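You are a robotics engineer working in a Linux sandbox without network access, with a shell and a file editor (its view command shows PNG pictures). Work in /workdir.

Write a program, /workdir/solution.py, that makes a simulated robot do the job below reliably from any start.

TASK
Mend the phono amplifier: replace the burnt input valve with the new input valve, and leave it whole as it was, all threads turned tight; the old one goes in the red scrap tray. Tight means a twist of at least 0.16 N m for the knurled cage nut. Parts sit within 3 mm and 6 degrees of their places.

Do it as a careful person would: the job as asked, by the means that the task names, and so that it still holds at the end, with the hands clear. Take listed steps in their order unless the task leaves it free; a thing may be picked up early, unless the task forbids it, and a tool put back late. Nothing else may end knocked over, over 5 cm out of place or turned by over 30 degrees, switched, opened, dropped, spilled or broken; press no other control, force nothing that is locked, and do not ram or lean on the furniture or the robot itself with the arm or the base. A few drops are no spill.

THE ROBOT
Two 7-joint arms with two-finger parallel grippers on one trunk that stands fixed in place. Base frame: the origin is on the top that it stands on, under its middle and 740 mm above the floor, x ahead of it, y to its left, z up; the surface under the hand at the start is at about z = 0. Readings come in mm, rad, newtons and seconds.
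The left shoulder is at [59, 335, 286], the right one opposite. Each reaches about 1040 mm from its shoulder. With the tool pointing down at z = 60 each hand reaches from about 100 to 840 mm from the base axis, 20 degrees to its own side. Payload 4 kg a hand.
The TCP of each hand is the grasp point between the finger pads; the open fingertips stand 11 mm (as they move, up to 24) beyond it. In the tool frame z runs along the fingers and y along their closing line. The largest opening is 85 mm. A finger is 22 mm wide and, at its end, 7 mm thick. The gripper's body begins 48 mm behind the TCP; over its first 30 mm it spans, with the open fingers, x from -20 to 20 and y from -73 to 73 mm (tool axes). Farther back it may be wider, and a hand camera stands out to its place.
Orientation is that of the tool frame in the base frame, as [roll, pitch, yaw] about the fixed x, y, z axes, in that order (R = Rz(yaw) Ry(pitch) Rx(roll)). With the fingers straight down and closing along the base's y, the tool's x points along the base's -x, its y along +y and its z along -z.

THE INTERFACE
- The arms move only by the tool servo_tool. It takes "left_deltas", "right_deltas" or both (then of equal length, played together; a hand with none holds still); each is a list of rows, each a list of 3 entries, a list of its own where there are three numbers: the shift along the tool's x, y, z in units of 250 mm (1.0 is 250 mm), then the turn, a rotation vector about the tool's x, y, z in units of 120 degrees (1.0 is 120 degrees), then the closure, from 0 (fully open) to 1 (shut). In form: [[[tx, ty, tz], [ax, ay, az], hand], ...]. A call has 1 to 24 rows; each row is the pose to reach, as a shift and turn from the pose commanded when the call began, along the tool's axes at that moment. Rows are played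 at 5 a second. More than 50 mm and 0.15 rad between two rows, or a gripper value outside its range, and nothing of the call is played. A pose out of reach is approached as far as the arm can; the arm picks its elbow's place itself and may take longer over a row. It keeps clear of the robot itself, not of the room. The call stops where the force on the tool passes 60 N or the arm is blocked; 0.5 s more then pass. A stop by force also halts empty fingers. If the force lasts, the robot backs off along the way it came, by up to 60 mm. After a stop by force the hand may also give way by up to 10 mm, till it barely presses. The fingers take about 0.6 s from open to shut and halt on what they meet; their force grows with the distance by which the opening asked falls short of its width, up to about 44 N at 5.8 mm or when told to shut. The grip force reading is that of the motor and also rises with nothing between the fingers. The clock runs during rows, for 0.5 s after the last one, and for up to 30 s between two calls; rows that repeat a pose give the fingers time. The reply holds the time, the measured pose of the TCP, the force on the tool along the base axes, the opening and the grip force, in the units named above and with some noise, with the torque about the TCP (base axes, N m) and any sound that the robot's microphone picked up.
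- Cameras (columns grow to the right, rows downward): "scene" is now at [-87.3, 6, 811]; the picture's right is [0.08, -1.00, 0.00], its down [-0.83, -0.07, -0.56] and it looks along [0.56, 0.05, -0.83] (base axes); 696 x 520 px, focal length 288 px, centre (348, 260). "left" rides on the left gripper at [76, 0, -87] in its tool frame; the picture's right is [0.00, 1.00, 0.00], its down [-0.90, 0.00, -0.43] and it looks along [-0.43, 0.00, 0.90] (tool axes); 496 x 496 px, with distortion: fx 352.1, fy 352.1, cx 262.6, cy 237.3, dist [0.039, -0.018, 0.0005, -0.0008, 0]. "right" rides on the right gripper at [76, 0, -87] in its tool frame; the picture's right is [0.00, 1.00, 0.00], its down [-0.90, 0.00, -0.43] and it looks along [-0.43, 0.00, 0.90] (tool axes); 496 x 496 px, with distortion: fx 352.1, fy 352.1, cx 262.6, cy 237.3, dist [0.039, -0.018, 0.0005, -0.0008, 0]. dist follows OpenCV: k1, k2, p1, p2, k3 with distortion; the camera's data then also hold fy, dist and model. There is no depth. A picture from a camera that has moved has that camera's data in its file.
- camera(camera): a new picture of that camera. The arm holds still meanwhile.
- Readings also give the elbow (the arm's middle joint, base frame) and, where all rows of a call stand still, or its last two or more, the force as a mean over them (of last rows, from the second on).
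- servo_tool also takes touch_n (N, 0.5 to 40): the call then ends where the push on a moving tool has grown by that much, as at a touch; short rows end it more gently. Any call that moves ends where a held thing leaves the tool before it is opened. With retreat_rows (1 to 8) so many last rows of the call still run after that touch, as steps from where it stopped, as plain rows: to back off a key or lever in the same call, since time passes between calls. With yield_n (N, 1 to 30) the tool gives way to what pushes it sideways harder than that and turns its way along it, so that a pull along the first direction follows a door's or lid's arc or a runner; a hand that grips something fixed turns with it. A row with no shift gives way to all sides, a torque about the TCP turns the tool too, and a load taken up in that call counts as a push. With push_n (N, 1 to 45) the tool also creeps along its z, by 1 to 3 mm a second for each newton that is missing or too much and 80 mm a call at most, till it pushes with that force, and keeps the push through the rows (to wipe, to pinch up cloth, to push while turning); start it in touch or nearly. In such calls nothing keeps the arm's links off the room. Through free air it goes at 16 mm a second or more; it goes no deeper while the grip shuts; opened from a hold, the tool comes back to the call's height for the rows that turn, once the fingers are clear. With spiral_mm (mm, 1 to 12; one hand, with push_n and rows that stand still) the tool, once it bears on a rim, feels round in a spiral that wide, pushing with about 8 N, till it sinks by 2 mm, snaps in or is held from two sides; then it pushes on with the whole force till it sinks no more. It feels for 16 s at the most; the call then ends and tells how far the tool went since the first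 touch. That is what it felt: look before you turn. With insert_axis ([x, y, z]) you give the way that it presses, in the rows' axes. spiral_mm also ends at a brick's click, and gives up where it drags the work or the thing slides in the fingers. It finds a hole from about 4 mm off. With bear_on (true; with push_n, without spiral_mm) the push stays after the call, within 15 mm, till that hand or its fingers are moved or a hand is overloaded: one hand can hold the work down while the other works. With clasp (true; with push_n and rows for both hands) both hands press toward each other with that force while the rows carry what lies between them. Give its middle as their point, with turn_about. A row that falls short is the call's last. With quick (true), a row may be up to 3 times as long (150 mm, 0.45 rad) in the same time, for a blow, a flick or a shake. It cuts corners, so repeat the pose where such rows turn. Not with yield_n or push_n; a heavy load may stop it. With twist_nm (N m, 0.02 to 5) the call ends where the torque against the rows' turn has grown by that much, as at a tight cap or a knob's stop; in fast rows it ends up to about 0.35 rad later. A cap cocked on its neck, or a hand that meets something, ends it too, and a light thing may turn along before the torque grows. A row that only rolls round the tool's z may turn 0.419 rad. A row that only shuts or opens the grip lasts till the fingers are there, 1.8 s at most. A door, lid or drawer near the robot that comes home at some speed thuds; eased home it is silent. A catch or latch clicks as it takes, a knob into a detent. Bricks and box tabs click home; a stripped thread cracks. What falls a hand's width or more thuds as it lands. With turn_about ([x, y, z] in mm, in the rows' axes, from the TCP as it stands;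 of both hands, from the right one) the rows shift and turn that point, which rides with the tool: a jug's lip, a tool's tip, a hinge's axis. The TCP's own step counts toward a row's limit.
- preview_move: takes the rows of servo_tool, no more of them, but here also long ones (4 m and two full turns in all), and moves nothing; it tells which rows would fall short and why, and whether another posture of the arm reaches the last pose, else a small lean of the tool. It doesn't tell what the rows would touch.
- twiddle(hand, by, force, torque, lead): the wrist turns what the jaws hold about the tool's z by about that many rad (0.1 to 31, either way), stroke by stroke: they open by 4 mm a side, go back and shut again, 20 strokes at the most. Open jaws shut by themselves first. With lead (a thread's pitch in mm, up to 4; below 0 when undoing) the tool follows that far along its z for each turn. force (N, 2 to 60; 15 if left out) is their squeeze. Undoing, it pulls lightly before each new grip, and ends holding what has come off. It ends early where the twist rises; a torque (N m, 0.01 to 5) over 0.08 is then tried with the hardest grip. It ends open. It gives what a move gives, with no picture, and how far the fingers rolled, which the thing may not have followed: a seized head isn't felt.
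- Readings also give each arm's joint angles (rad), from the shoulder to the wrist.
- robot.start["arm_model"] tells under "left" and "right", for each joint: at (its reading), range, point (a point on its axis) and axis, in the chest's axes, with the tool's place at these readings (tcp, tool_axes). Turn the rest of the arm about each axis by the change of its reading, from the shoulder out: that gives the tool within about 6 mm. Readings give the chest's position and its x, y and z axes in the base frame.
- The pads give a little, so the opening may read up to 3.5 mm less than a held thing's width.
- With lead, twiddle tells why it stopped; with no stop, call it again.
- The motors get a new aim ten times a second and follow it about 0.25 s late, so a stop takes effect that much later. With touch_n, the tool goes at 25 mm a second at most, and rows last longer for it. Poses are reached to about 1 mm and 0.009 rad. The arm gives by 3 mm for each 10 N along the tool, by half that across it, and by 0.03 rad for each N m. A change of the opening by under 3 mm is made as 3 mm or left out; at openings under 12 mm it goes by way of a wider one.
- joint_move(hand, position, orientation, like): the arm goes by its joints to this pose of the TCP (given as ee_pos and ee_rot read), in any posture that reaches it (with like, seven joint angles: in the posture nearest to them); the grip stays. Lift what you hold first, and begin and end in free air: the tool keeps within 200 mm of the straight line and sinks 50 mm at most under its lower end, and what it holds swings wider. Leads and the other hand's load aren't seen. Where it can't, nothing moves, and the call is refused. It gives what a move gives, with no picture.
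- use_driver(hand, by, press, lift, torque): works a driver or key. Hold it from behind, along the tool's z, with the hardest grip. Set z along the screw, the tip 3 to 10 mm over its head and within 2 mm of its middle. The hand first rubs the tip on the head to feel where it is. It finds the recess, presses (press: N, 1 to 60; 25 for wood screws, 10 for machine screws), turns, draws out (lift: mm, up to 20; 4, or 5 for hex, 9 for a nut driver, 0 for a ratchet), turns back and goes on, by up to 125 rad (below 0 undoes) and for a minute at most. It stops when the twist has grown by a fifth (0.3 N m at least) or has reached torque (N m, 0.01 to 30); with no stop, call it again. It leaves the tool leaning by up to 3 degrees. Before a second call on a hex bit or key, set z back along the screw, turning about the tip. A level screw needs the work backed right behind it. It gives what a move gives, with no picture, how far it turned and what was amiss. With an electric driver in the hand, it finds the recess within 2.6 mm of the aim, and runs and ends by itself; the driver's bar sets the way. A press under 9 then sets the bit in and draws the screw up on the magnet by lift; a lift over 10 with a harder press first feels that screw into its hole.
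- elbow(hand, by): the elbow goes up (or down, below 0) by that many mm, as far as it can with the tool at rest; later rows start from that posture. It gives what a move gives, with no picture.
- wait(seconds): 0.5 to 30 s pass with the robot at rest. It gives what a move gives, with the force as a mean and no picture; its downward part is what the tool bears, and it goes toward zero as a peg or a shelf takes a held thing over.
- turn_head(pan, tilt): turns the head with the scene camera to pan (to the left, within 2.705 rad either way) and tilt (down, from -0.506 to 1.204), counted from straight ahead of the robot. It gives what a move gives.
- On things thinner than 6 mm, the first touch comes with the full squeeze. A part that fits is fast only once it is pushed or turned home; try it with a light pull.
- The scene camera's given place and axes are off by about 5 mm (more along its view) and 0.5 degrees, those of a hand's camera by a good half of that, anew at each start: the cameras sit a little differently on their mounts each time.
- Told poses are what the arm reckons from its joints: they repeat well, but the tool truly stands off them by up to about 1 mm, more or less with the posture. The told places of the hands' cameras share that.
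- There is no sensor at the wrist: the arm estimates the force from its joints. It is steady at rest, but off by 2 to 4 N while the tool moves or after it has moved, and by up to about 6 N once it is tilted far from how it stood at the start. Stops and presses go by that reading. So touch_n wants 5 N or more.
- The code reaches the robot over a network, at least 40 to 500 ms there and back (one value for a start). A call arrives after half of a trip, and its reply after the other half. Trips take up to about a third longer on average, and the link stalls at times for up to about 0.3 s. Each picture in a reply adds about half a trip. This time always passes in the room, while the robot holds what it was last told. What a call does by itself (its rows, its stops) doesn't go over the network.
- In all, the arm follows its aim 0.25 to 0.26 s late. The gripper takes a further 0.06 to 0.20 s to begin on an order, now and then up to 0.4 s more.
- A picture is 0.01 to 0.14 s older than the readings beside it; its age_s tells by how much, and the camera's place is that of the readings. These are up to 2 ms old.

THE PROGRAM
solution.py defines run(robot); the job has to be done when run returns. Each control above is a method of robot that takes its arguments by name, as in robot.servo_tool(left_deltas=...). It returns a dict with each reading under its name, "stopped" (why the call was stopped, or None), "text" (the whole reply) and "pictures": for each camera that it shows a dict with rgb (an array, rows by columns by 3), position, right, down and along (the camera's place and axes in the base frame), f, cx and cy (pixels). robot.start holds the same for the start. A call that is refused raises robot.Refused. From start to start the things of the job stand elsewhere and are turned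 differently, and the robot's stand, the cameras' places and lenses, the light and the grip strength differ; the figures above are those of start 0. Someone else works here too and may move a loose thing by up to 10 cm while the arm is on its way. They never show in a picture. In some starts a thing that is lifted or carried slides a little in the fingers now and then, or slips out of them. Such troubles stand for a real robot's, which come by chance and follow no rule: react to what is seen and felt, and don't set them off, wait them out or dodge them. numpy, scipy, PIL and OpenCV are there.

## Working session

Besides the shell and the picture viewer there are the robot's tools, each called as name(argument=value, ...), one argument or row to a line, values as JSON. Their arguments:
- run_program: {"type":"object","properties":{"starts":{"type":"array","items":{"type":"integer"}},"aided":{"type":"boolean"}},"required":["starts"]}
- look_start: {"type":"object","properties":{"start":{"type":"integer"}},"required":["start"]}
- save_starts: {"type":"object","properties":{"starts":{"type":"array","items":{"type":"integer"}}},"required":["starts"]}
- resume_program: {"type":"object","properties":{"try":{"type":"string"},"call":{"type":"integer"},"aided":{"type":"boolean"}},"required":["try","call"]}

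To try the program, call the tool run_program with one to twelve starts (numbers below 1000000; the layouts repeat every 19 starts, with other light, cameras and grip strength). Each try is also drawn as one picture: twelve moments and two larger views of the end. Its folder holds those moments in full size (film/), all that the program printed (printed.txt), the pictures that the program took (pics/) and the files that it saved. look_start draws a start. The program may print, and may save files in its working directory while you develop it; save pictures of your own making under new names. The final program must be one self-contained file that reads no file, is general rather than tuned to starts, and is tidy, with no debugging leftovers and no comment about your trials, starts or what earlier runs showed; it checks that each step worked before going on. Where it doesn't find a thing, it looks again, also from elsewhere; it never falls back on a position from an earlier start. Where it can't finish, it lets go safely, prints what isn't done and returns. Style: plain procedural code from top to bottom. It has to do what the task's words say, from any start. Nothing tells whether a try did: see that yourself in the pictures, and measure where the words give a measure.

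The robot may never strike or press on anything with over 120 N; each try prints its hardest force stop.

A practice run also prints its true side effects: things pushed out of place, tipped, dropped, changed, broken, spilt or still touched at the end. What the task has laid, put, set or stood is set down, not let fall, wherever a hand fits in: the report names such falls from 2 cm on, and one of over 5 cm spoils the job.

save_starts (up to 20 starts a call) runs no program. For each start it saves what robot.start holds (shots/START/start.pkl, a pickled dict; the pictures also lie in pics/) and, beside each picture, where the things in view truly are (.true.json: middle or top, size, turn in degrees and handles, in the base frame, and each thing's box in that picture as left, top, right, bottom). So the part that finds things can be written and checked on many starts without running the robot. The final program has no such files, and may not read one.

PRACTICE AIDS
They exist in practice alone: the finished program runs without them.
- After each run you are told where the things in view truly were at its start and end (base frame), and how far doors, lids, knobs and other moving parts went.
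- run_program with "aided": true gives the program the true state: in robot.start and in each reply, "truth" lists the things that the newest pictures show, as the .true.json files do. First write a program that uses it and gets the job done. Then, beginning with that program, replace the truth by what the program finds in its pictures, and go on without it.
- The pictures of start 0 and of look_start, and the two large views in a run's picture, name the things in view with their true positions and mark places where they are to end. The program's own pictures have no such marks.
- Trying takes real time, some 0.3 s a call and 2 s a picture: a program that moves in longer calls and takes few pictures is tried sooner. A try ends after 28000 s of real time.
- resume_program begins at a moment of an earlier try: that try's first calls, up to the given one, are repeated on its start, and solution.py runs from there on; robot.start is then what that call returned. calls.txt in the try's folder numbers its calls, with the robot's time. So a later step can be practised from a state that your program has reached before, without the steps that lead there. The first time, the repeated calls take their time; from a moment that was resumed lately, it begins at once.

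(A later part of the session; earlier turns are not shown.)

View /tmp/m.png

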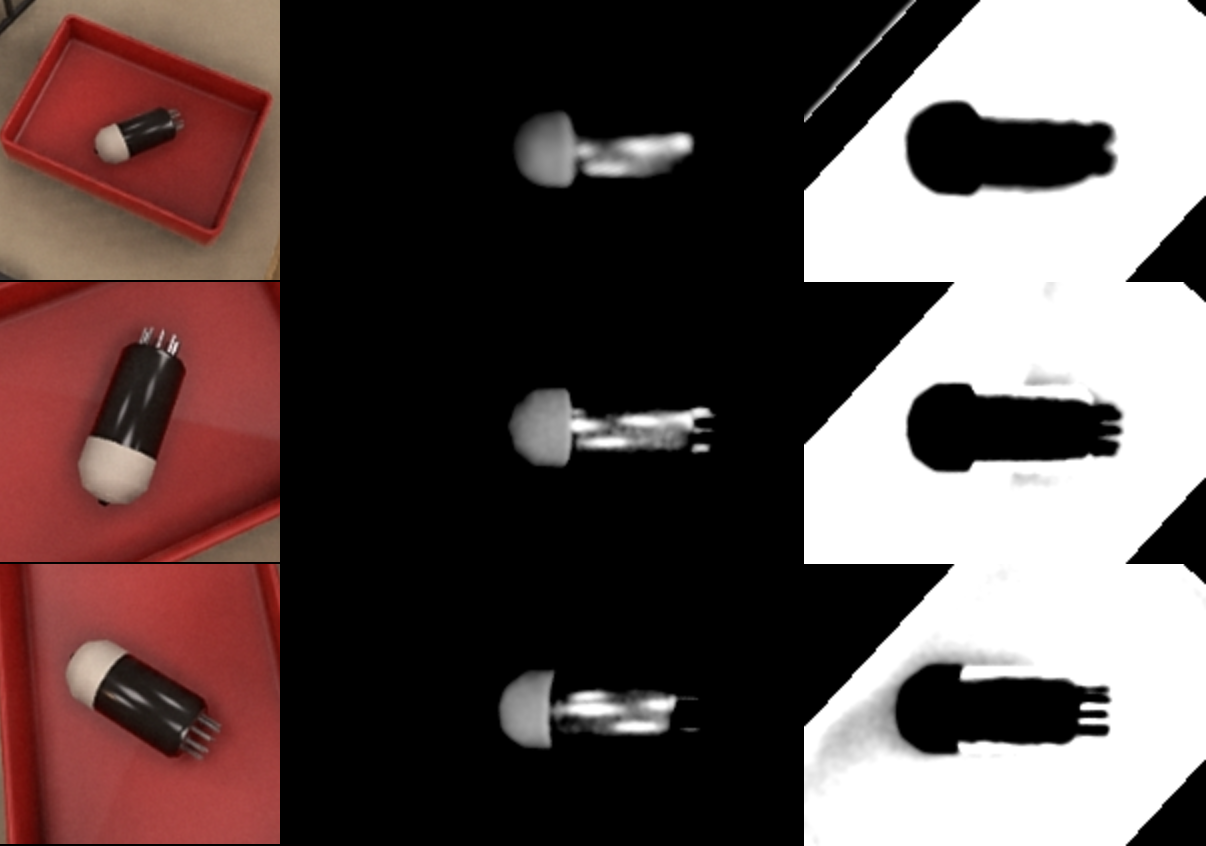

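```bash
cd /workdir/dev && wc -l p*.py && cat p1_motion.py p2_vision.py
```

```text
  214 p1_motion.py
  262 p2_vision.py
  129 p3_models.py
  503 p4_world.py
  350 p5_job.py
   20 pic.py
   50 plan.py
 1528 total
import cv2
import numpy as np
from scipy import ndimage
from scipy.spatial.transform import Rotation

HANDS = ("left", "right")
SHOULDER = {"left": np.array([59.0, 335.0, 286.0]), "right": np.array([59.0, -335.0, 286.0])}
UPPER_ARM, FOREARM, WRIST_TO_TCP = 421.0, 314.0, 309.0
FULL_WIDTH = 85.3
FLIP = np.diag([-1.0, 1.0, -1.0, 1.0])
EYE = np.eye(4)
state = {}


class Trouble(Exception):
    """A step went wrong in a way that a fresh look and another attempt may mend."""


def frame(x=0.0, y=0.0, z=0.0, yaw=0.0, pitch=0.0, roll=0.0):
    (cy, cp, cr), (sy, sp, sr) = np.cos([yaw, pitch, roll]), np.sin([yaw, pitch, roll])
    return np.array([[cy * cp, cy * sp * sr - sy * cr, cy * sp * cr + sy * sr, x],
                     [sy * cp, sy * sp * sr + cy * cr, sy * sp * cr - cy * sr, y],
                     [-sp, cp * sr, cp * cr, z],
                     [0.0, 0.0, 0.0, 1.0]])


def unframe(T):
    return np.array([*T[:3, 3], np.arctan2(T[1, 0], T[0, 0]), -np.arcsin(np.clip(T[2, 0], -1, 1)),
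                     np.arctan2(T[2, 1], T[2, 2])])


def pose_at(place):
    """The tool pose for a place: x, y, z, the heading, and the lean from straight down about the base's x and y."""
    T = frame(*place[:4]) @ FLIP
    T[:3, :3] = cv2.Rodrigues(np.array([place[4], place[5], 0.0]))[0] @ T[:3, :3]
    return T


def place_of(T):
    lean = np.array([T[1, 2], -T[0, 2]]) / np.sinc(np.arccos(np.clip(-T[2, 2], -1, 1)) / np.pi)
    level = cv2.Rodrigues(np.array([*-lean, 0.0]))[0] @ T[:3, :3]
    return np.array([*T[:3, 3], np.arctan2(-level[1, 0], -level[0, 0]), *lean])


def apply(T, points):
    return np.asarray(points, float) @ T[:3, :3].T + T[:3, 3]


def inverse(T):
    return np.linalg.inv(T)


def raised(T, height):
    return frame(z=height) @ T


def at_height(T, z):
    return raised(T, z - T[2, 3])


def wrap(angle):
    return (angle + np.pi) % (2 * np.pi) - np.pi


def gap(A, B):
    """Distance and angle between two poses."""
    cosine = (np.trace(A[:3, :3].T @ B[:3, :3]) - 1) / 2
    return np.linalg.norm(A[:3, 3] - B[:3, 3]), np.arccos(np.clip(cosine, -1, 1))


def call(control, **arguments):
    reply = getattr(state["robot"], control)(**arguments)
    note_readings(reply)
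    return reply


def note_readings(reply):
    state["reading"].update(reply)
    for hand in HANDS:
        if f"{hand}_ee_pos" in reply:
            roll, pitch, yaw = reply[f"{hand}_ee_rot"]
            state["tool"][hand] = frame(*reply[f"{hand}_ee_pos"], yaw, pitch, roll)


def reading(hand, name):
    return state["reading"][f"{hand}_{name}"]


def tool(hand):
    return state["tool"][hand]


def wrist_reach(hand, T):
    return T[:3, 3] - WRIST_TO_TCP * T[:3, 2] - SHOULDER[hand]


def bearing_of(hand, T):
    reach = wrist_reach(hand, T)
    return np.arctan2(reach[1], reach[0])


def posture(hand, T):
    """With the elbow on top: the shoulder-to-wrist distance, the wrist's bend down and aside, and the tool's roll."""
    along, reach, bearing = T[:3, 2], wrist_reach(hand, T), bearing_of(hand, T)
    span = np.linalg.norm(reach)
    bend = np.arccos(np.clip((span ** 2 + FOREARM ** 2 - UPPER_ARM ** 2) / (2 * span * FOREARM), -1, 1))
    slope = np.arcsin(reach[2] / span) - bend
    fore = np.array([np.cos(slope) * np.cos(bearing), np.cos(slope) * np.sin(bearing), np.sin(slope)])
    hinge = np.array([-np.sin(bearing), np.cos(bearing), 0.0])
    pivot = np.cross(fore, along)
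    swing = np.arctan2(np.cross(hinge, pivot) @ fore, hinge @ pivot)
    down, aside = np.arccos(np.clip(fore @ along, -1, 1)) * np.array([np.cos(swing), np.sin(swing)])
    roll = np.arctan2(pivot @ T[:3, 0], -pivot @ T[:3, 1]) - swing + np.arctan2(aside, max(down, 0.25))
    return span, down, aside, wrap(roll)


def elbow_rise(hand, T):
    """The upper arm's angle over the level, with the elbow on top."""
    reach = wrist_reach(hand, T)
    span = np.linalg.norm(reach)
    return np.arcsin(reach[2] / span) + np.arccos(
        np.clip((span ** 2 + UPPER_ARM ** 2 - FOREARM ** 2) / (2 * span * UPPER_ARM), -1, 1))


def ease(hand, T):
    """How far a pose is from the arm's limits and from the bench: below 0 out of reach, 1 comfortable."""
    span, down, aside, roll = posture(hand, T)
    shoulder, reach = SHOULDER[hand][:2], wrist_reach(hand, T)[:2]
    off_trunk = np.linalg.norm(shoulder + reach * np.clip(-shoulder @ reach / (reach @ reach), 0, 1))
    return min(1.0, (span - 265) / 60, (724 - span) / 70, (1.95 - np.hypot(down, aside)) / 0.3, (down + 0.9) / 0.3,
               (0.4 + max(down, 0) - abs(aside)) / 0.3, (2.6 - abs(roll)) / 0.8, (off_trunk - 130) / 60,
               (elbow_rise(hand, T) * np.cos(roll / 2) - 0.28) / 0.25)


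def ceiling(hand, T):
    """The greatest height that the tool reaches straight over this pose."""
    reach = wrist_reach(hand, T)
    return T[2, 3] - reach[2] + np.sqrt(max(720.0 ** 2 - reach[0] ** 2 - reach[1] ** 2, 0.0))


def wrist_roll(hand):
    """The last joint's angle, counted anticlockwise from above for a tool that points down."""
    model = state["robot"].start["arm_model"][hand]
    return -np.sign(np.dot(model["axis"][6], model["tool_axes"][2])) * reading(hand, "joint angles")[6]


def tip_reach(width):
    """How far the fingertips stand beyond the TCP at an opening."""
    return float(np.interp(width, [0, 20, 30, 40, 54, 60, 85], [24.3, 24.2, 23.5, 22.4, 20.2, 18.9, 11.0]))


def play(hand, steps, widths=None, **options):
    """Plays poses given in the tool's present frame, with the opening asked for each."""
    widths = widths or [state["asked"][hand]] * len(steps)
    rows = [[(D[:3, 3] / 250).tolist(), (Rotation.from_matrix(D[:3, :3]).as_rotvec() / np.radians(120)).tolist(),
             float(np.clip(1 - width / FULL_WIDTH, 0, 1))] for D, width in zip(steps, widths)]
    state["asked"][hand] = widths[-1]
    return call("servo_tool", **{f"{hand}_deltas": rows}, **options)


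def set_jaws(hand, width):
    play(hand, [EYE], [width])
    return reading(hand, "width")


def between(a, b, stride):
    """Evenly spaced places from a to b that are short enough for rows."""
    count = int(max(np.linalg.norm((b - a)[:3]) / stride, (abs(b[3] - a[3]) + np.linalg.norm((b - a)[4:])) / 0.13)) + 1
    return [a + (b - a) * (i + 1) / count for i in range(count)]


def ends_of(hand, goal):
    """The tool's place and the goal's, with the turn taken the way round that the wrist allows."""
    here = tool(hand)
    a, b = place_of(here), place_of(goal)
    expected = posture(hand, goal)[3] - wrist_roll(hand) + wrap(bearing_of(hand, goal) - bearing_of(hand, here))
    if gap(here, goal)[0] < 150 and gap(here, goal)[1] < 0.3:
        expected = 0.0
    b[3] = a[3] + expected + wrap(b[3] - a[3] - expected)
    return a, b


def keep_elbow_up(hand):
    """Raises an elbow that has swung down toward the tall things beside the board."""
    height = reading(hand, "elbow")[2] - SHOULDER[hand][2]
    droop = UPPER_ARM * np.sin(elbow_rise(hand, tool(hand))) - height
    if height < 270 and droop > 25:
        call("elbow", hand=hand, by=float(droop))


def follow(hand, places, **options):
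    """Plays a list of places, in shorter calls where the upper arm is low; the reply is that of the last call."""
    poses = [pose_at(place) for place in places]
    while poses:
        low = [i for i, pose in enumerate(poses[:24]) if elbow_rise(hand, pose) < 0.72 and not options]
        count = min(low[0] + 8, 24) if low else 24
        part, poses = poses[:count], poses[count:]
        reply = play(hand, [inverse(tool(hand)) @ pose for pose in part], **options)
        distance, angle = gap(tool(hand), part[-1])
        if reply["stopped"] or distance > 8 or angle > 0.02:
            break
        if not options and gap(pose_at(places[0]), part[-1])[1] > 0.1:
            keep_elbow_up(hand)
    return reply


def move(hand, goal, stride=40.0, **options):
    return follow(hand, between(*ends_of(hand, goal), stride), **options)


def shift(hand, vector, stride=40.0, **options):
    return move(hand, frame(*vector) @ tool(hand), stride, **options)


def box(T, x, y, z):
    """A block with these ranges along the axes of T: its middle's pose and its half sizes."""
    ranges = np.array([x, y, z], float)
    return T @ frame(*ranges.mean(axis=1)), np.abs(ranges[:, 1] - ranges[:, 0]) / 2


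def placed(T, boxes):
    return [(T @ pose, half) for pose, half in boxes]


def gripper_boxes(width):
    """The gripper's shape in the tool frame: its body and the two jointed fingers."""
    tip = tip_reach(width)
    swing = np.arccos((width / 2 - 5.0) / 57.1) - 0.853
    elbow = np.array([30.6 + 31.8 * np.cos(swing - 0.13), -83 + 31.8 * np.sin(swing - 0.13)])
    knuckle = np.array([width / 2 + 25.6, tip - 51])
    boxes = [box(EYE, (-20, 20), (-40, 40), (-80, -48)), box(EYE, (-38, 38), (-45, 45), (-160, -78))]
    for side in (EYE, frame(yaw=np.pi)):
        boxes.append(box(side, (-11, 11), (width / 2, width / 2 + 7), (tip - 38, tip)))
        for a, b, thick, wide in (((width / 2 + 4, tip - 8), (width / 2 + 10, tip - 40), 4, 8),
                                  ((width / 2 + 8, tip - 38), knuckle, 8, 14), (knuckle, elbow, 7, 14),
                                  ((width / 2 + 8, tip - 42), (12.7, -77), 8, 20), (elbow, (30, -83), 8, 14)):
            dy, dz = np.subtract(b, a)
            link = side @ frame(0, *a, roll=np.arctan2(dz, dy))
            boxes.append(box(link, (-wide, wide), (-thick, np.hypot(dy, dz) + thick), (-thick, thick)))
    return boxes


def skin(boxes):
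    """Points along all the edges of some boxes."""
    points = []
    for pose, half in boxes:
        ticks = [np.linspace(-1, 1, int(h / max(4.0, half.min() / 2)) + 2) for h in half]
        grid = np.array(np.meshgrid(*ticks)).reshape(3, -1).T
        points.append(apply(pose, grid[(np.abs(grid) == 1).sum(axis=1) >= 2] * half))
    return np.vstack(points)


def clearance(points, boxes):
    """The least distance from the points to the boxes; below 0 inside one."""
    poses, halves = np.array([b[0] for b in boxes]), np.array([b[1] for b in boxes])
    outside = np.abs((points - poses[:, None, :3, 3]) @ poses[:, :3, :3]) - halves[:, None]
    return float((np.linalg.norm(np.maximum(outside, 0), axis=2) + np.minimum(outside.max(axis=2), 0)).min())


def hidden(points, eye, boxes, margin=0.0):
    """Which points lie behind or inside one of the boxes, seen from the eye."""
    covered = np.zeros(len(points), bool)
    for pose, half in boxes:
        start = apply(inverse(pose), eye)
        rays = apply(inverse(pose), points) - start + 1e-9
        near, far = (-half - margin - start) / rays, (half + margin - start) / rays
        enter, leave = np.minimum(near, far).max(axis=1), np.maximum(near, far).min(axis=1)
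        covered |= (enter < leave) & (enter < 1) & (leave > 0)
    return covered


def make_view(camera, picture, width):
    told = np.eye(4)
    told[:3, :3] = Rotation.from_matrix(np.column_stack([picture[k] for k in ("right", "down", "along")])).as_matrix()
    told[:3, 3] = picture["position"]
    rgb = cv2.GaussianBlur(picture["rgb"].astype(np.float32) / 255, (0, 0), 0.7)
    red, green, blue = cv2.split(np.log(rgb + 0.03))
    return {"camera": camera, "told": told, "lab": cv2.cvtColor(rgb, cv2.COLOR_RGB2Lab),
            "tint": cv2.merge([red - blue, red - green, green]),
            "focus": np.array([picture["f"], picture.get("fy", picture["f"])]),
            "centre": np.array([picture["cx"], picture["cy"]]), "dist": picture.get("dist", np.zeros(5)), "load": [],
            "fingers": placed(told @ inverse(CAMERA_MOUNT), gripper_boxes(width)) if camera in HANDS else []}


def camera_pose(view):
    return view["told"] @ state["mount"][view["camera"]]


def to_pixels(view, points):
    """Pixel places of points given in the camera's frame; far outside for those out of its field."""
    x, y = (points[:, :2] / np.maximum(points[:, 2:], 1e-3)).T
    r2 = np.minimum(x * x + y * y, 2.5)
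    k1, k2, p1, p2, k3 = view["dist"]
    radial = 1 + r2 * (k1 + r2 * (k2 + r2 * k3))
    bent = np.column_stack([x * radial + 2 * p1 * x * y + p2 * (r2 + 2 * x * x),
                            y * radial + p1 * (r2 + 2 * y * y) + 2 * p2 * x * y])
    return np.clip(bent * view["focus"] + view["centre"], -3000, 3000)


def visible(view, points, boxes=(), lift=0.0):
    """Which points the picture shows; lift raises them toward the eye, off the faces that they lie on."""
    pose = camera_pose(view)
    eye, pixels = pose[:3, 3], to_pixels(view, apply(inverse(pose), points))
    seen = np.all((pixels > 3) & (pixels < np.array(view["lab"].shape[1::-1]) - 4), axis=1)
    sight = eye - points[seen]
    lifted = points[seen] + lift * sight / np.linalg.norm(sight, axis=1, keepdims=True)
    seen[seen] = ~(hidden(points[seen], eye, view["fingers"], 0.5) | hidden(lifted, eye, [*boxes, *view["load"]], 1.5))
    return seen


def sample(image, pixels):
    return cv2.remap(image, pixels.astype(np.float32), None, cv2.INTER_LINEAR, borderMode=cv2.BORDER_REPLICATE)


def flatten(view, T, half, cell, boxes=()):
    """The picture's tint redrawn on the xy plane of T (columns along x, rows along y), and which cells it shows."""
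    x, y = np.meshgrid(*[np.arange(-round(h / cell), round(h / cell) + 1) * cell for h in half])
    points = apply(T, np.column_stack([x.ravel(), y.ravel(), np.zeros(x.size)]))
    pixels = to_pixels(view, apply(inverse(camera_pose(view)), points))
    return sample(view["tint"], pixels.reshape(*x.shape, 2)), visible(view, points, boxes).reshape(x.shape)


def segment(a, b, spacing=3.0):
    """Edge samples, each a point and the edge's direction."""
    a, b = np.array(a, float), np.array(b, float)
    length = np.linalg.norm(b - a)
    count = max(2, int(length / spacing))
    return np.hstack([a + np.outer((np.arange(count) + 0.5) / count, b - a), np.tile((b - a) / length, (count, 1))])


def rectangle(x, y, z, spacing=3.0):
    corners = [(x[0], y[0], z), (x[1], y[0], z), (x[1], y[1], z), (x[0], y[1], z)]
    return np.vstack([segment(corners[i - 1], corners[i], spacing) for i in range(4)])


def circle(x, y, z, radius, spacing=2.0):
    count = max(12, int(2 * np.pi * radius / spacing))
    angle = np.arange(count) * 2 * np.pi / count
    c, s, zero = np.cos(angle), np.sin(angle), np.zeros(count)
    return np.column_stack([x + radius * c, y + radius * s, z + zero, -s, c, zero])


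def rounded(edges, eye, fillet):
    """The part of a top face's rounded border that stands out against what lies behind it."""
    outward, up = np.cross(edges[:, 3:], [0, 0, 1]), np.array([0, 0, 1])
    sight = np.column_stack([((eye - edges[:, :3]) * outward).sum(axis=1), eye[2] - edges[:, 2]])
    sight /= np.linalg.norm(sight, axis=1, keepdims=True)
    points = edges[:, :3] + fillet * ((sight[:, 1:] - 1) * outward - (sight[:, :1] + 1) * up)
    return np.hstack([points, edges[:, 3:]])[sight[:, 0] < -0.02]


def flanks(x, y, z, radius, eye, spacing=2.0):
    """The two outline edges of an upright cylinder."""
    toward, distance = np.arctan2(eye[1] - y, eye[0] - x), np.hypot(eye[0] - x, eye[1] - y)
    if distance < 1.3 * radius:
        return np.zeros((0, 6))
    angles = toward + np.array([-1, 1]) * np.arccos(radius / distance)
    return np.vstack([segment((x + radius * np.cos(a), y + radius * np.sin(a), z[0]),
                              (x + radius * np.cos(a), y + radius * np.sin(a), z[1]), spacing) for a in angles])


def near_half(z, radius, eye):
    """The side of a ring round the z axis that faces the eye."""
    ring = circle(0, 0, z, radius, 1.5)
    return ring[ring[:, :2] @ eye[:2] > radius ** 2]


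def dome(z, radius, eye):
    """The outline of a half ball that stands on the height z."""
    x, y, height = eye - [0, 0, z]
    distance = np.linalg.norm([x, y, height])
    facing = frame(0, 0, z, np.arctan2(y, x), np.arccos(height / distance))
    ring = circle(0, 0, radius ** 2 / distance, radius * np.sqrt(max(1 - (radius / distance) ** 2, 0)), 1.5)
    ring = np.hstack([apply(facing, ring[:, :3]), ring[:, 3:] @ facing[:3, :3].T])
    return ring[ring[:, 2] > z]


def edge_offsets(view, pixels, normals, reach):
    """How far along its normal each sample finds the clearest edge nearby, and how clear that is."""
    steps = np.arange(-reach - 1.5, reach + 1.6, 0.5)
    line = pixels[:, None] + steps[:, None] * normals[:, None]
    along = (normals[:, ::-1] * [1, -1])[:, None]
    profile = sum(sample(view["lab"], line + k * along) for k in (-1, 0, 1)) / 3
    slope = np.linalg.norm((profile[:, 2:] - profile[:, :-2]) * [1, 1.5, 1.5], axis=2)
    before, here, after = slope[:, :-2], slope[:, 1:-1], slope[:, 2:]
    merit = np.sqrt(here) * ((here >= before) & (here > after)) * np.exp(-0.5 * (steps[2:-2] / reach) ** 2)
    index = np.arange(len(pixels)), merit.argmax(axis=1)
    shift = 0.25 * (before - after)[index] / np.minimum((before - 2 * here + after)[index], -1e-6)
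    strength = here[index] * (merit[index] > 0)
    return steps[2:-2][index[1]] + np.clip(shift, -0.25, 0.25), strength ** 2 / (strength ** 2 + 2.0 ** 2)


def fit(items, spread, reaches=(6, 4, 3, 2, 1.5, 1.5)):
    """Finds the parameters that lay model edges on the pictures' edges.

    Each item is (view, edges, function from the parameters to the model's pose in the camera's frame).
    Returns the parameters and the share of the samples that found their edge."""
    values, spread = np.zeros(len(spread)), np.array(spread, float)
    items = [item for item in items if len(item[1])]
    if not items:
        return values, 0.0
    for reach in reaches:
        rows, offsets, weights = [], [], []
        for view, edges, pose_of in items:
            pixels = to_pixels(view, apply(pose_of(values), edges[:, :3]))
            tangents = to_pixels(view, apply(pose_of(values), edges[:, :3] + 0.1 * edges[:, 3:])) - pixels
            normals = tangents[:, ::-1] * [1, -1] / (np.linalg.norm(tangents, axis=1, keepdims=True) + 1e-9)
            offset, weight = edge_offsets(view, pixels, normals, reach)
            rows.append(np.column_stack([
                ((to_pixels(view, apply(pose_of(values + step), edges[:, :3])) - pixels) * normals).sum(axis=1) * 1000
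                for step in np.diag(spread / 1000)]))
            offsets.append(offset)
            weights.append(weight)
        slopes, offset, weight = np.vstack(rows), np.concatenate(offsets), np.concatenate(weights)
        step = np.zeros(len(spread))
        for _ in range(4):
            trust = weight / (1 + ((offset - slopes @ step) / (0.3 * reach)) ** 2)
            step = np.linalg.solve((slopes.T * trust) @ slopes + np.eye(len(spread)),
                                   (slopes.T * trust) @ offset - values / spread)
        values = values + step * spread
    return values, float(np.mean(weight * (np.abs(offset - slopes @ step) < 1.0)))


def shade(view, tint, colour):
    """How much of a colour each cell shows, from 0 to 1, judged against the board's own tint."""
    warm, red, _ = np.moveaxis(tint - state["board tint"][view["camera"]], -1, 0)
    grey = np.clip(-warm / 0.24, 0, 1)
    green = np.clip((-red - 0.12) / 0.1, 0, 1)
    return {"warm": np.clip(warm, -0.4, 0.4), "red": np.clip((red - 0.3) / 0.3, 0, 1), "green": green,
            "grey": grey * (1 - green)}[colour]


def stencil(patches, yaw, cell):
    """A kernel that adds up the weighted means of patches (weight, x range, y range) turned by yaw."""
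    radius = int(max(np.hypot(np.abs(x).max(), np.abs(y).max()) for _, x, y in patches) / cell) + 2
    gx, gy = np.meshgrid(*[np.arange(-radius, radius + 1, dtype=np.float32) * cell] * 2)
    u, v = gx * np.cos(yaw) + gy * np.sin(yaw), gy * np.cos(yaw) - gx * np.sin(yaw)
    kernel = np.zeros(gx.shape, np.float32)
    for weight, x, y in patches:
        inside = np.clip(np.minimum(u - x[0], x[1] - u) / cell + 0.5, 0, 1) * np.clip(
            np.minimum(v - y[0], y[1] - v) / cell + 0.5, 0, 1)
        kernel += weight * inside / inside.sum()
    return kernel


def border(weight, x, y, gap_width, band):
    """Four patches round a rectangle."""
    a, b = gap_width, gap_width + band
    return [(weight / 4, (x[0] - b, x[0] - a), y), (weight / 4, (x[1] + a, x[1] + b), y),
            (weight / 4, x, (y[0] - b, y[0] - a)), (weight / 4, x, (y[1] + a, y[1] + b))]


def mirrored(patches):
    """Shares each patch's weight among its mirror images in both axes."""
    return [(weight / 4, sorted(sx * np.array(x)), sorted(sy * np.array(y)))
            for weight, x, y in patches for sx in (-1, 1) for sy in (-1, 1)]


def search(views, layers, region, half, cell, yaws, boxes=(), count=1):
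    """The best places (score, pose) for a pattern of layers (height, colour, patches) in a level region."""
    maps = []
    for height, colour, _ in layers:
        total, seen = 0.0, 0.0
        for view in views:
            tint, shown = flatten(view, at_height(region, height), half, cell, boxes)
            total, seen = total + shade(view, tint, colour) * shown, seen + shown
        maps.append((total / np.maximum(seen, 1)).astype(np.float32))
    scores = np.array([sum(cv2.filter2D(image, -1, stencil(layer[2], yaw, cell), borderType=cv2.BORDER_CONSTANT)
                           for image, layer in zip(maps, layers)) for yaw in yaws])
    best, turn = scores.max(axis=0), scores.argmax(axis=0)
    peaks = np.argwhere(best == ndimage.maximum_filter(best, int(40 / cell)))
    peaks = peaks[np.argsort(-best[tuple(peaks.T)])[:count]]
    return [(float(best[i, j]), region @ frame((j - best.shape[1] // 2) * cell, (i - best.shape[0] // 2) * cell,
                                               yaw=yaws[turn[i, j]])) for i, j in peaks]
```

```bash
cd /workdir/dev && cat p3_models.py
```

```text
CAMERA_MOUNT = frame(76.4, 0.0, -87.0, np.pi / 2, 0.0, -0.4444)
BOARD_TOP, BOARD_HALF, TRAY_FLOOR, CHASSIS_TOP = 11.0, (360.0, 160.0), 15.0, 52.0
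PITCH, THREAD, STROKE = 0.8, 38.8, 3.8

# A part's frame lies in the middle of its top face; the amplifier's lies under its middle valve, at z = 0.
SEATS = {"first nut": frame(-88, 0, 140.4), "second nut": frame(88, 0, 140.4), "cage": frame(0, 0, 128.0),
         "bar": frame(0, 0, 125.6), "shield": frame(-50, 0, 116.8), "burnt valve": frame(-50, 0, 107.0),
         "new valve": frame(-50, 0, 107.0)}
HEIGHT = {"nut": 12.2, "cage": 69.0, "bar": 12.6, "shield": 64.0, "valve": 52.0}
WIDTH = {"nut": 23.2, "cage": 54.0, "bar": 26.0, "shield": 29.7, "valve": 20.5}
GRIP_HEIGHT = {"nut": 14.0, "cage": 7.0, "bar": 13.0, "shield": 3.0, "valve": 3.0}
ROUND = ("nut", "shield", "valve")
# Heights over the seat: those from which the part and its seat are looked at, and where it should first bear.
APPROACH = {"nut": (40, 16), "cage": (90, 20), "bar": (45, 20), "shield": (70,), "valve": (55, 14)}
FIRST_TOUCH = {"nut": 3.5, "cage": 0.0, "bar": 0.0, "shield": 8.0, "valve": 6.0}

SHAPES = {
    "nut": [box(EYE, (-12, 12), (-12, 12), (-12, 0))],
    "cage": [box(EYE, (-100, 100), (-27, 27), (-3, 0)), box(EYE, (-80, 80), (-27, 27), (-69, 0))],
    "bar": [box(EYE, (-98, 98), (-11, 11), (-4, 0)), box(EYE, (-30, 30), (-13, 13), (-12.6, 0))],
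    "shield": [box(EYE, (-15, 15), (-15, 15), (-64, 0))],
    "valve": [box(EYE, (-10, 10), (-10, 10), (-52, 0))],
    "block": [box(EYE, (-16, 16), (-16, 16), (11, 20))],
    "tray": [box(EYE, (-65, 65), (-45, 45), (11, 15))]
    + [box(EYE, (-65, 65), (41 * s, 45 * s), (11, 39)) for s in (-1, 1)]
    + [box(EYE, (61 * s, 65 * s), (-45, 45), (11, 39)) for s in (-1, 1)],
    "amp": [box(EYE, (-105, 105), (-47, 103), (11, 52)), box(EYE, (55, 88), (-60, -47), (20, 44)),
            box(EYE, (-11, 61), (-11, 11), (52, 118))]
    + [box(frame(70 * s, 76), (-22, 22), (-22, 22), (52, 93)) for s in (-1, 1)]
    + [box(frame(88 * s), (-6, 6), (-6, 6), (52, 122)) for s in (-1, 1)]
    + [box(frame(88 * s), (-2.5, 2.5), (-2.5, 2.5), (122, 137)) for s in (-1, 1)],
}
# In the board's frame: the ground, sunk by a fingertip's leeway, and the room that is left to the things around it.
SURROUNDINGS = [box(EYE, (-360, 360), (-160, 160), (-40, 3)), box(EYE, (-900, 900), (-900, 900), (-40, -8)),
                box(frame(0, 170, roll=-0.3), (-900, 900), (0, 120), (0, 290)),
                box(EYE, (-900, 900), (255, 900), (0, 275))] + [
    box(frame(yaw=turn) @ frame(385, pitch=0.6), (0, 200), (-170, 170), (0, 160)) for turn in (0, np.pi)]
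TRUNK = [box(EYE, (-60, 60), (-60, 60), (0, 900))] + [
    box(frame(*SHOULDER[hand]), (-90, 90), (-90, 90), (-286, 60)) for hand in HANDS]
CAMERA_AND_WRIST = [box(EYE, (38, 102), (-28, 28), (-130, -72)), box(EYE, (-58, 58), (-58, 58), (-370, -160))]

# Patterns to search for: layers of (height, colour, patches), each patch a weight with its x and y ranges.
PATTERNS = {
    "board": [(BOARD_TOP, "warm", border(1, (-360, 360), (-160, 160), 0, 14)
               + border(-1, (-346, 346), (-146, 146), 0, 14))],
    "tray": [(34, "red", [(1, (-65, 65), (-45, 45))] + border(-1, (-65, 65), (-45, 45), 3, 12))],
    "block": [(18, "grey", border(1, (-9, 9), (-9, 9), 0, 6) + border(-0.7, (-16, 16), (-16, 16), 2, 4)
               + [(-0.3, (-4, 4), (-4, 4))])],
    "amp": [(52, "green", [(1, (-105, 105), (-47, 103))] + border(-1, (-105, 105), (-47, 103), 2, 15)),
            (92, "grey", [(0.25, (-86, -54), (60, 92)), (0.25, (54, 86), (60, 92)), (-0.5, (-35, 35), (60, 92))])],
}
LYING_VALVE = mirrored([(1, (-11, 11), (-6, 6)), (-0.6, (-11, 11), (9, 14)), (-0.5, (12.5, 15), (-8, 8)),
                        (0.6, (16, 24), (-4, 4)), (-0.4, (15, 26), (10, 15)), (-0.1, (29, 35), (-8, 8))])


def kind_of(name):
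    return name.split()[-1]


def outline(name, eye):
    """The edges by which a thing is measured, in its own frame, as an eye in that frame sees them."""
    kind = kind_of(name)
    if kind == "amp":
        edges = [rounded(rectangle((-104.5, 104.5), (-46.4, 102.6), 51.7), eye, 0.0)]
        edges += [rounded(circle(x, 75.8, 92.6, 21.55), eye, 2.0) for x in (-69.8, 69.8)]
    elif kind == "socket":
        edges = [circle(-50, 0, 61.5, radius, 1.0) for radius in (6.6, 11.8)]
    elif kind == "board":
        edges = [rectangle((-360, 360), (-160, 160), BOARD_TOP, 8.0)]
    elif kind == "tray":
        edges = [rounded(rectangle((-64.5, 64.5), (-44.5, 44.5), 38.5), eye, 0.0)]
    elif kind == "cage":
        edges = [rectangle((-100, 100), (-27, 27), 0)] + [circle(x, 0, 0, 7.9) for x in (-50, 0, 50)]
    elif kind == "bar":
        edges = [segment((32 * s, y, 0), (98 * s, y, 0)) for s in (-1, 1) for y in (-11, 11)]
        edges += [segment((x, -11, 0), (x, 11, 0), 2.0) for x in (-97.9, 97.9)]
        edges += [circle(x, 0, 0, 6.3) for x in (-50, 0, 50)]
    elif kind == "nut":
        edges = [circle(0, 0, 0, 11.9, 1.5), circle(0, 0, 0, 2.6, 1.0)]
    elif kind == "shield":
        edges = [circle(0, 0, 0, 14.3, 1.2), circle(0, 0, 0, 6.8, 1.2), flanks(0, 0, (-62, -4), 14.8, eye, 6.0),
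                 near_half(-64, 14.8, eye)]
    elif name == "burnt valve":
        edges = [dome(-10.2, 10.55, eye), circle(0, 0, 0, 1.7, 0.9), near_half(-15, 10.4, eye),
                 near_half(-43.5, 10.1, eye), flanks(0, 0, (-43, -16), 10.2, eye, 4.0)]
    else:
        edges = [dome(-10.25, 10.2, eye), circle(0, 0, -3.7, 6.45, 1.5), near_half(-15, 9.15, eye),
                 near_half(-44.8, 10.15, eye), flanks(0, 0, (-44, -12), 10.2, eye, 4.0)]
    return np.vstack(edges)


def top_pattern(kind, ground):
    """The pattern of a part that stands on that ground."""
    x, y, _ = SHAPES[kind][0][1]
    inset, sunk = (0.3 * x, 0.5 * x * (kind == "valve")) if kind in ROUND else (1.0, 0.0)
    return [(ground + HEIGHT[kind] - sunk, "red" if kind == "bar" else "grey",
             [(1, (inset - x, x - inset), (inset - y, y - inset))] + border(-1, (-x, x), (-y, y), 2, 6))]


def lying_pattern(kind, ground):
    return [(ground + WIDTH[kind] / 2, "grey", LYING_VALVE)]


def upright(kind):
    """A part's frame when it stands, in a level frame on the ground under its middle."""
    return frame(z=HEIGHT[kind])


def laid(kind):
    """A round part's frame when it lies with its foot toward x, in a level frame on the ground under its middle."""
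    return frame(-HEIGHT[kind] / 2, 0, WIDTH[kind] / 2, pitch=-np.pi / 2)


def is_lying(pose):
    return pose[2, 2] < 0.5


def top_grips(kind):
    """Tool poses, in the part's frame, that take an upright part from above."""
    headings = np.arange(24) * np.pi / 12 if kind in ROUND else (0, np.pi)
    return [frame(z=GRIP_HEIGHT[kind], yaw=heading) @ FLIP for heading in headings]


def side_grip(kind, heading, lean):
    """The tool pose, in the part's frame, that takes a lying part by its middle."""
    tips = frame(-9 * np.sin(lean) * np.cos(heading), 0, 2.0 + 11 * abs(np.sin(lean)), heading, lean)
    return inverse(laid(kind)) @ tips @ frame(z=tip_reach(WIDTH[kind])) @ FLIP
```

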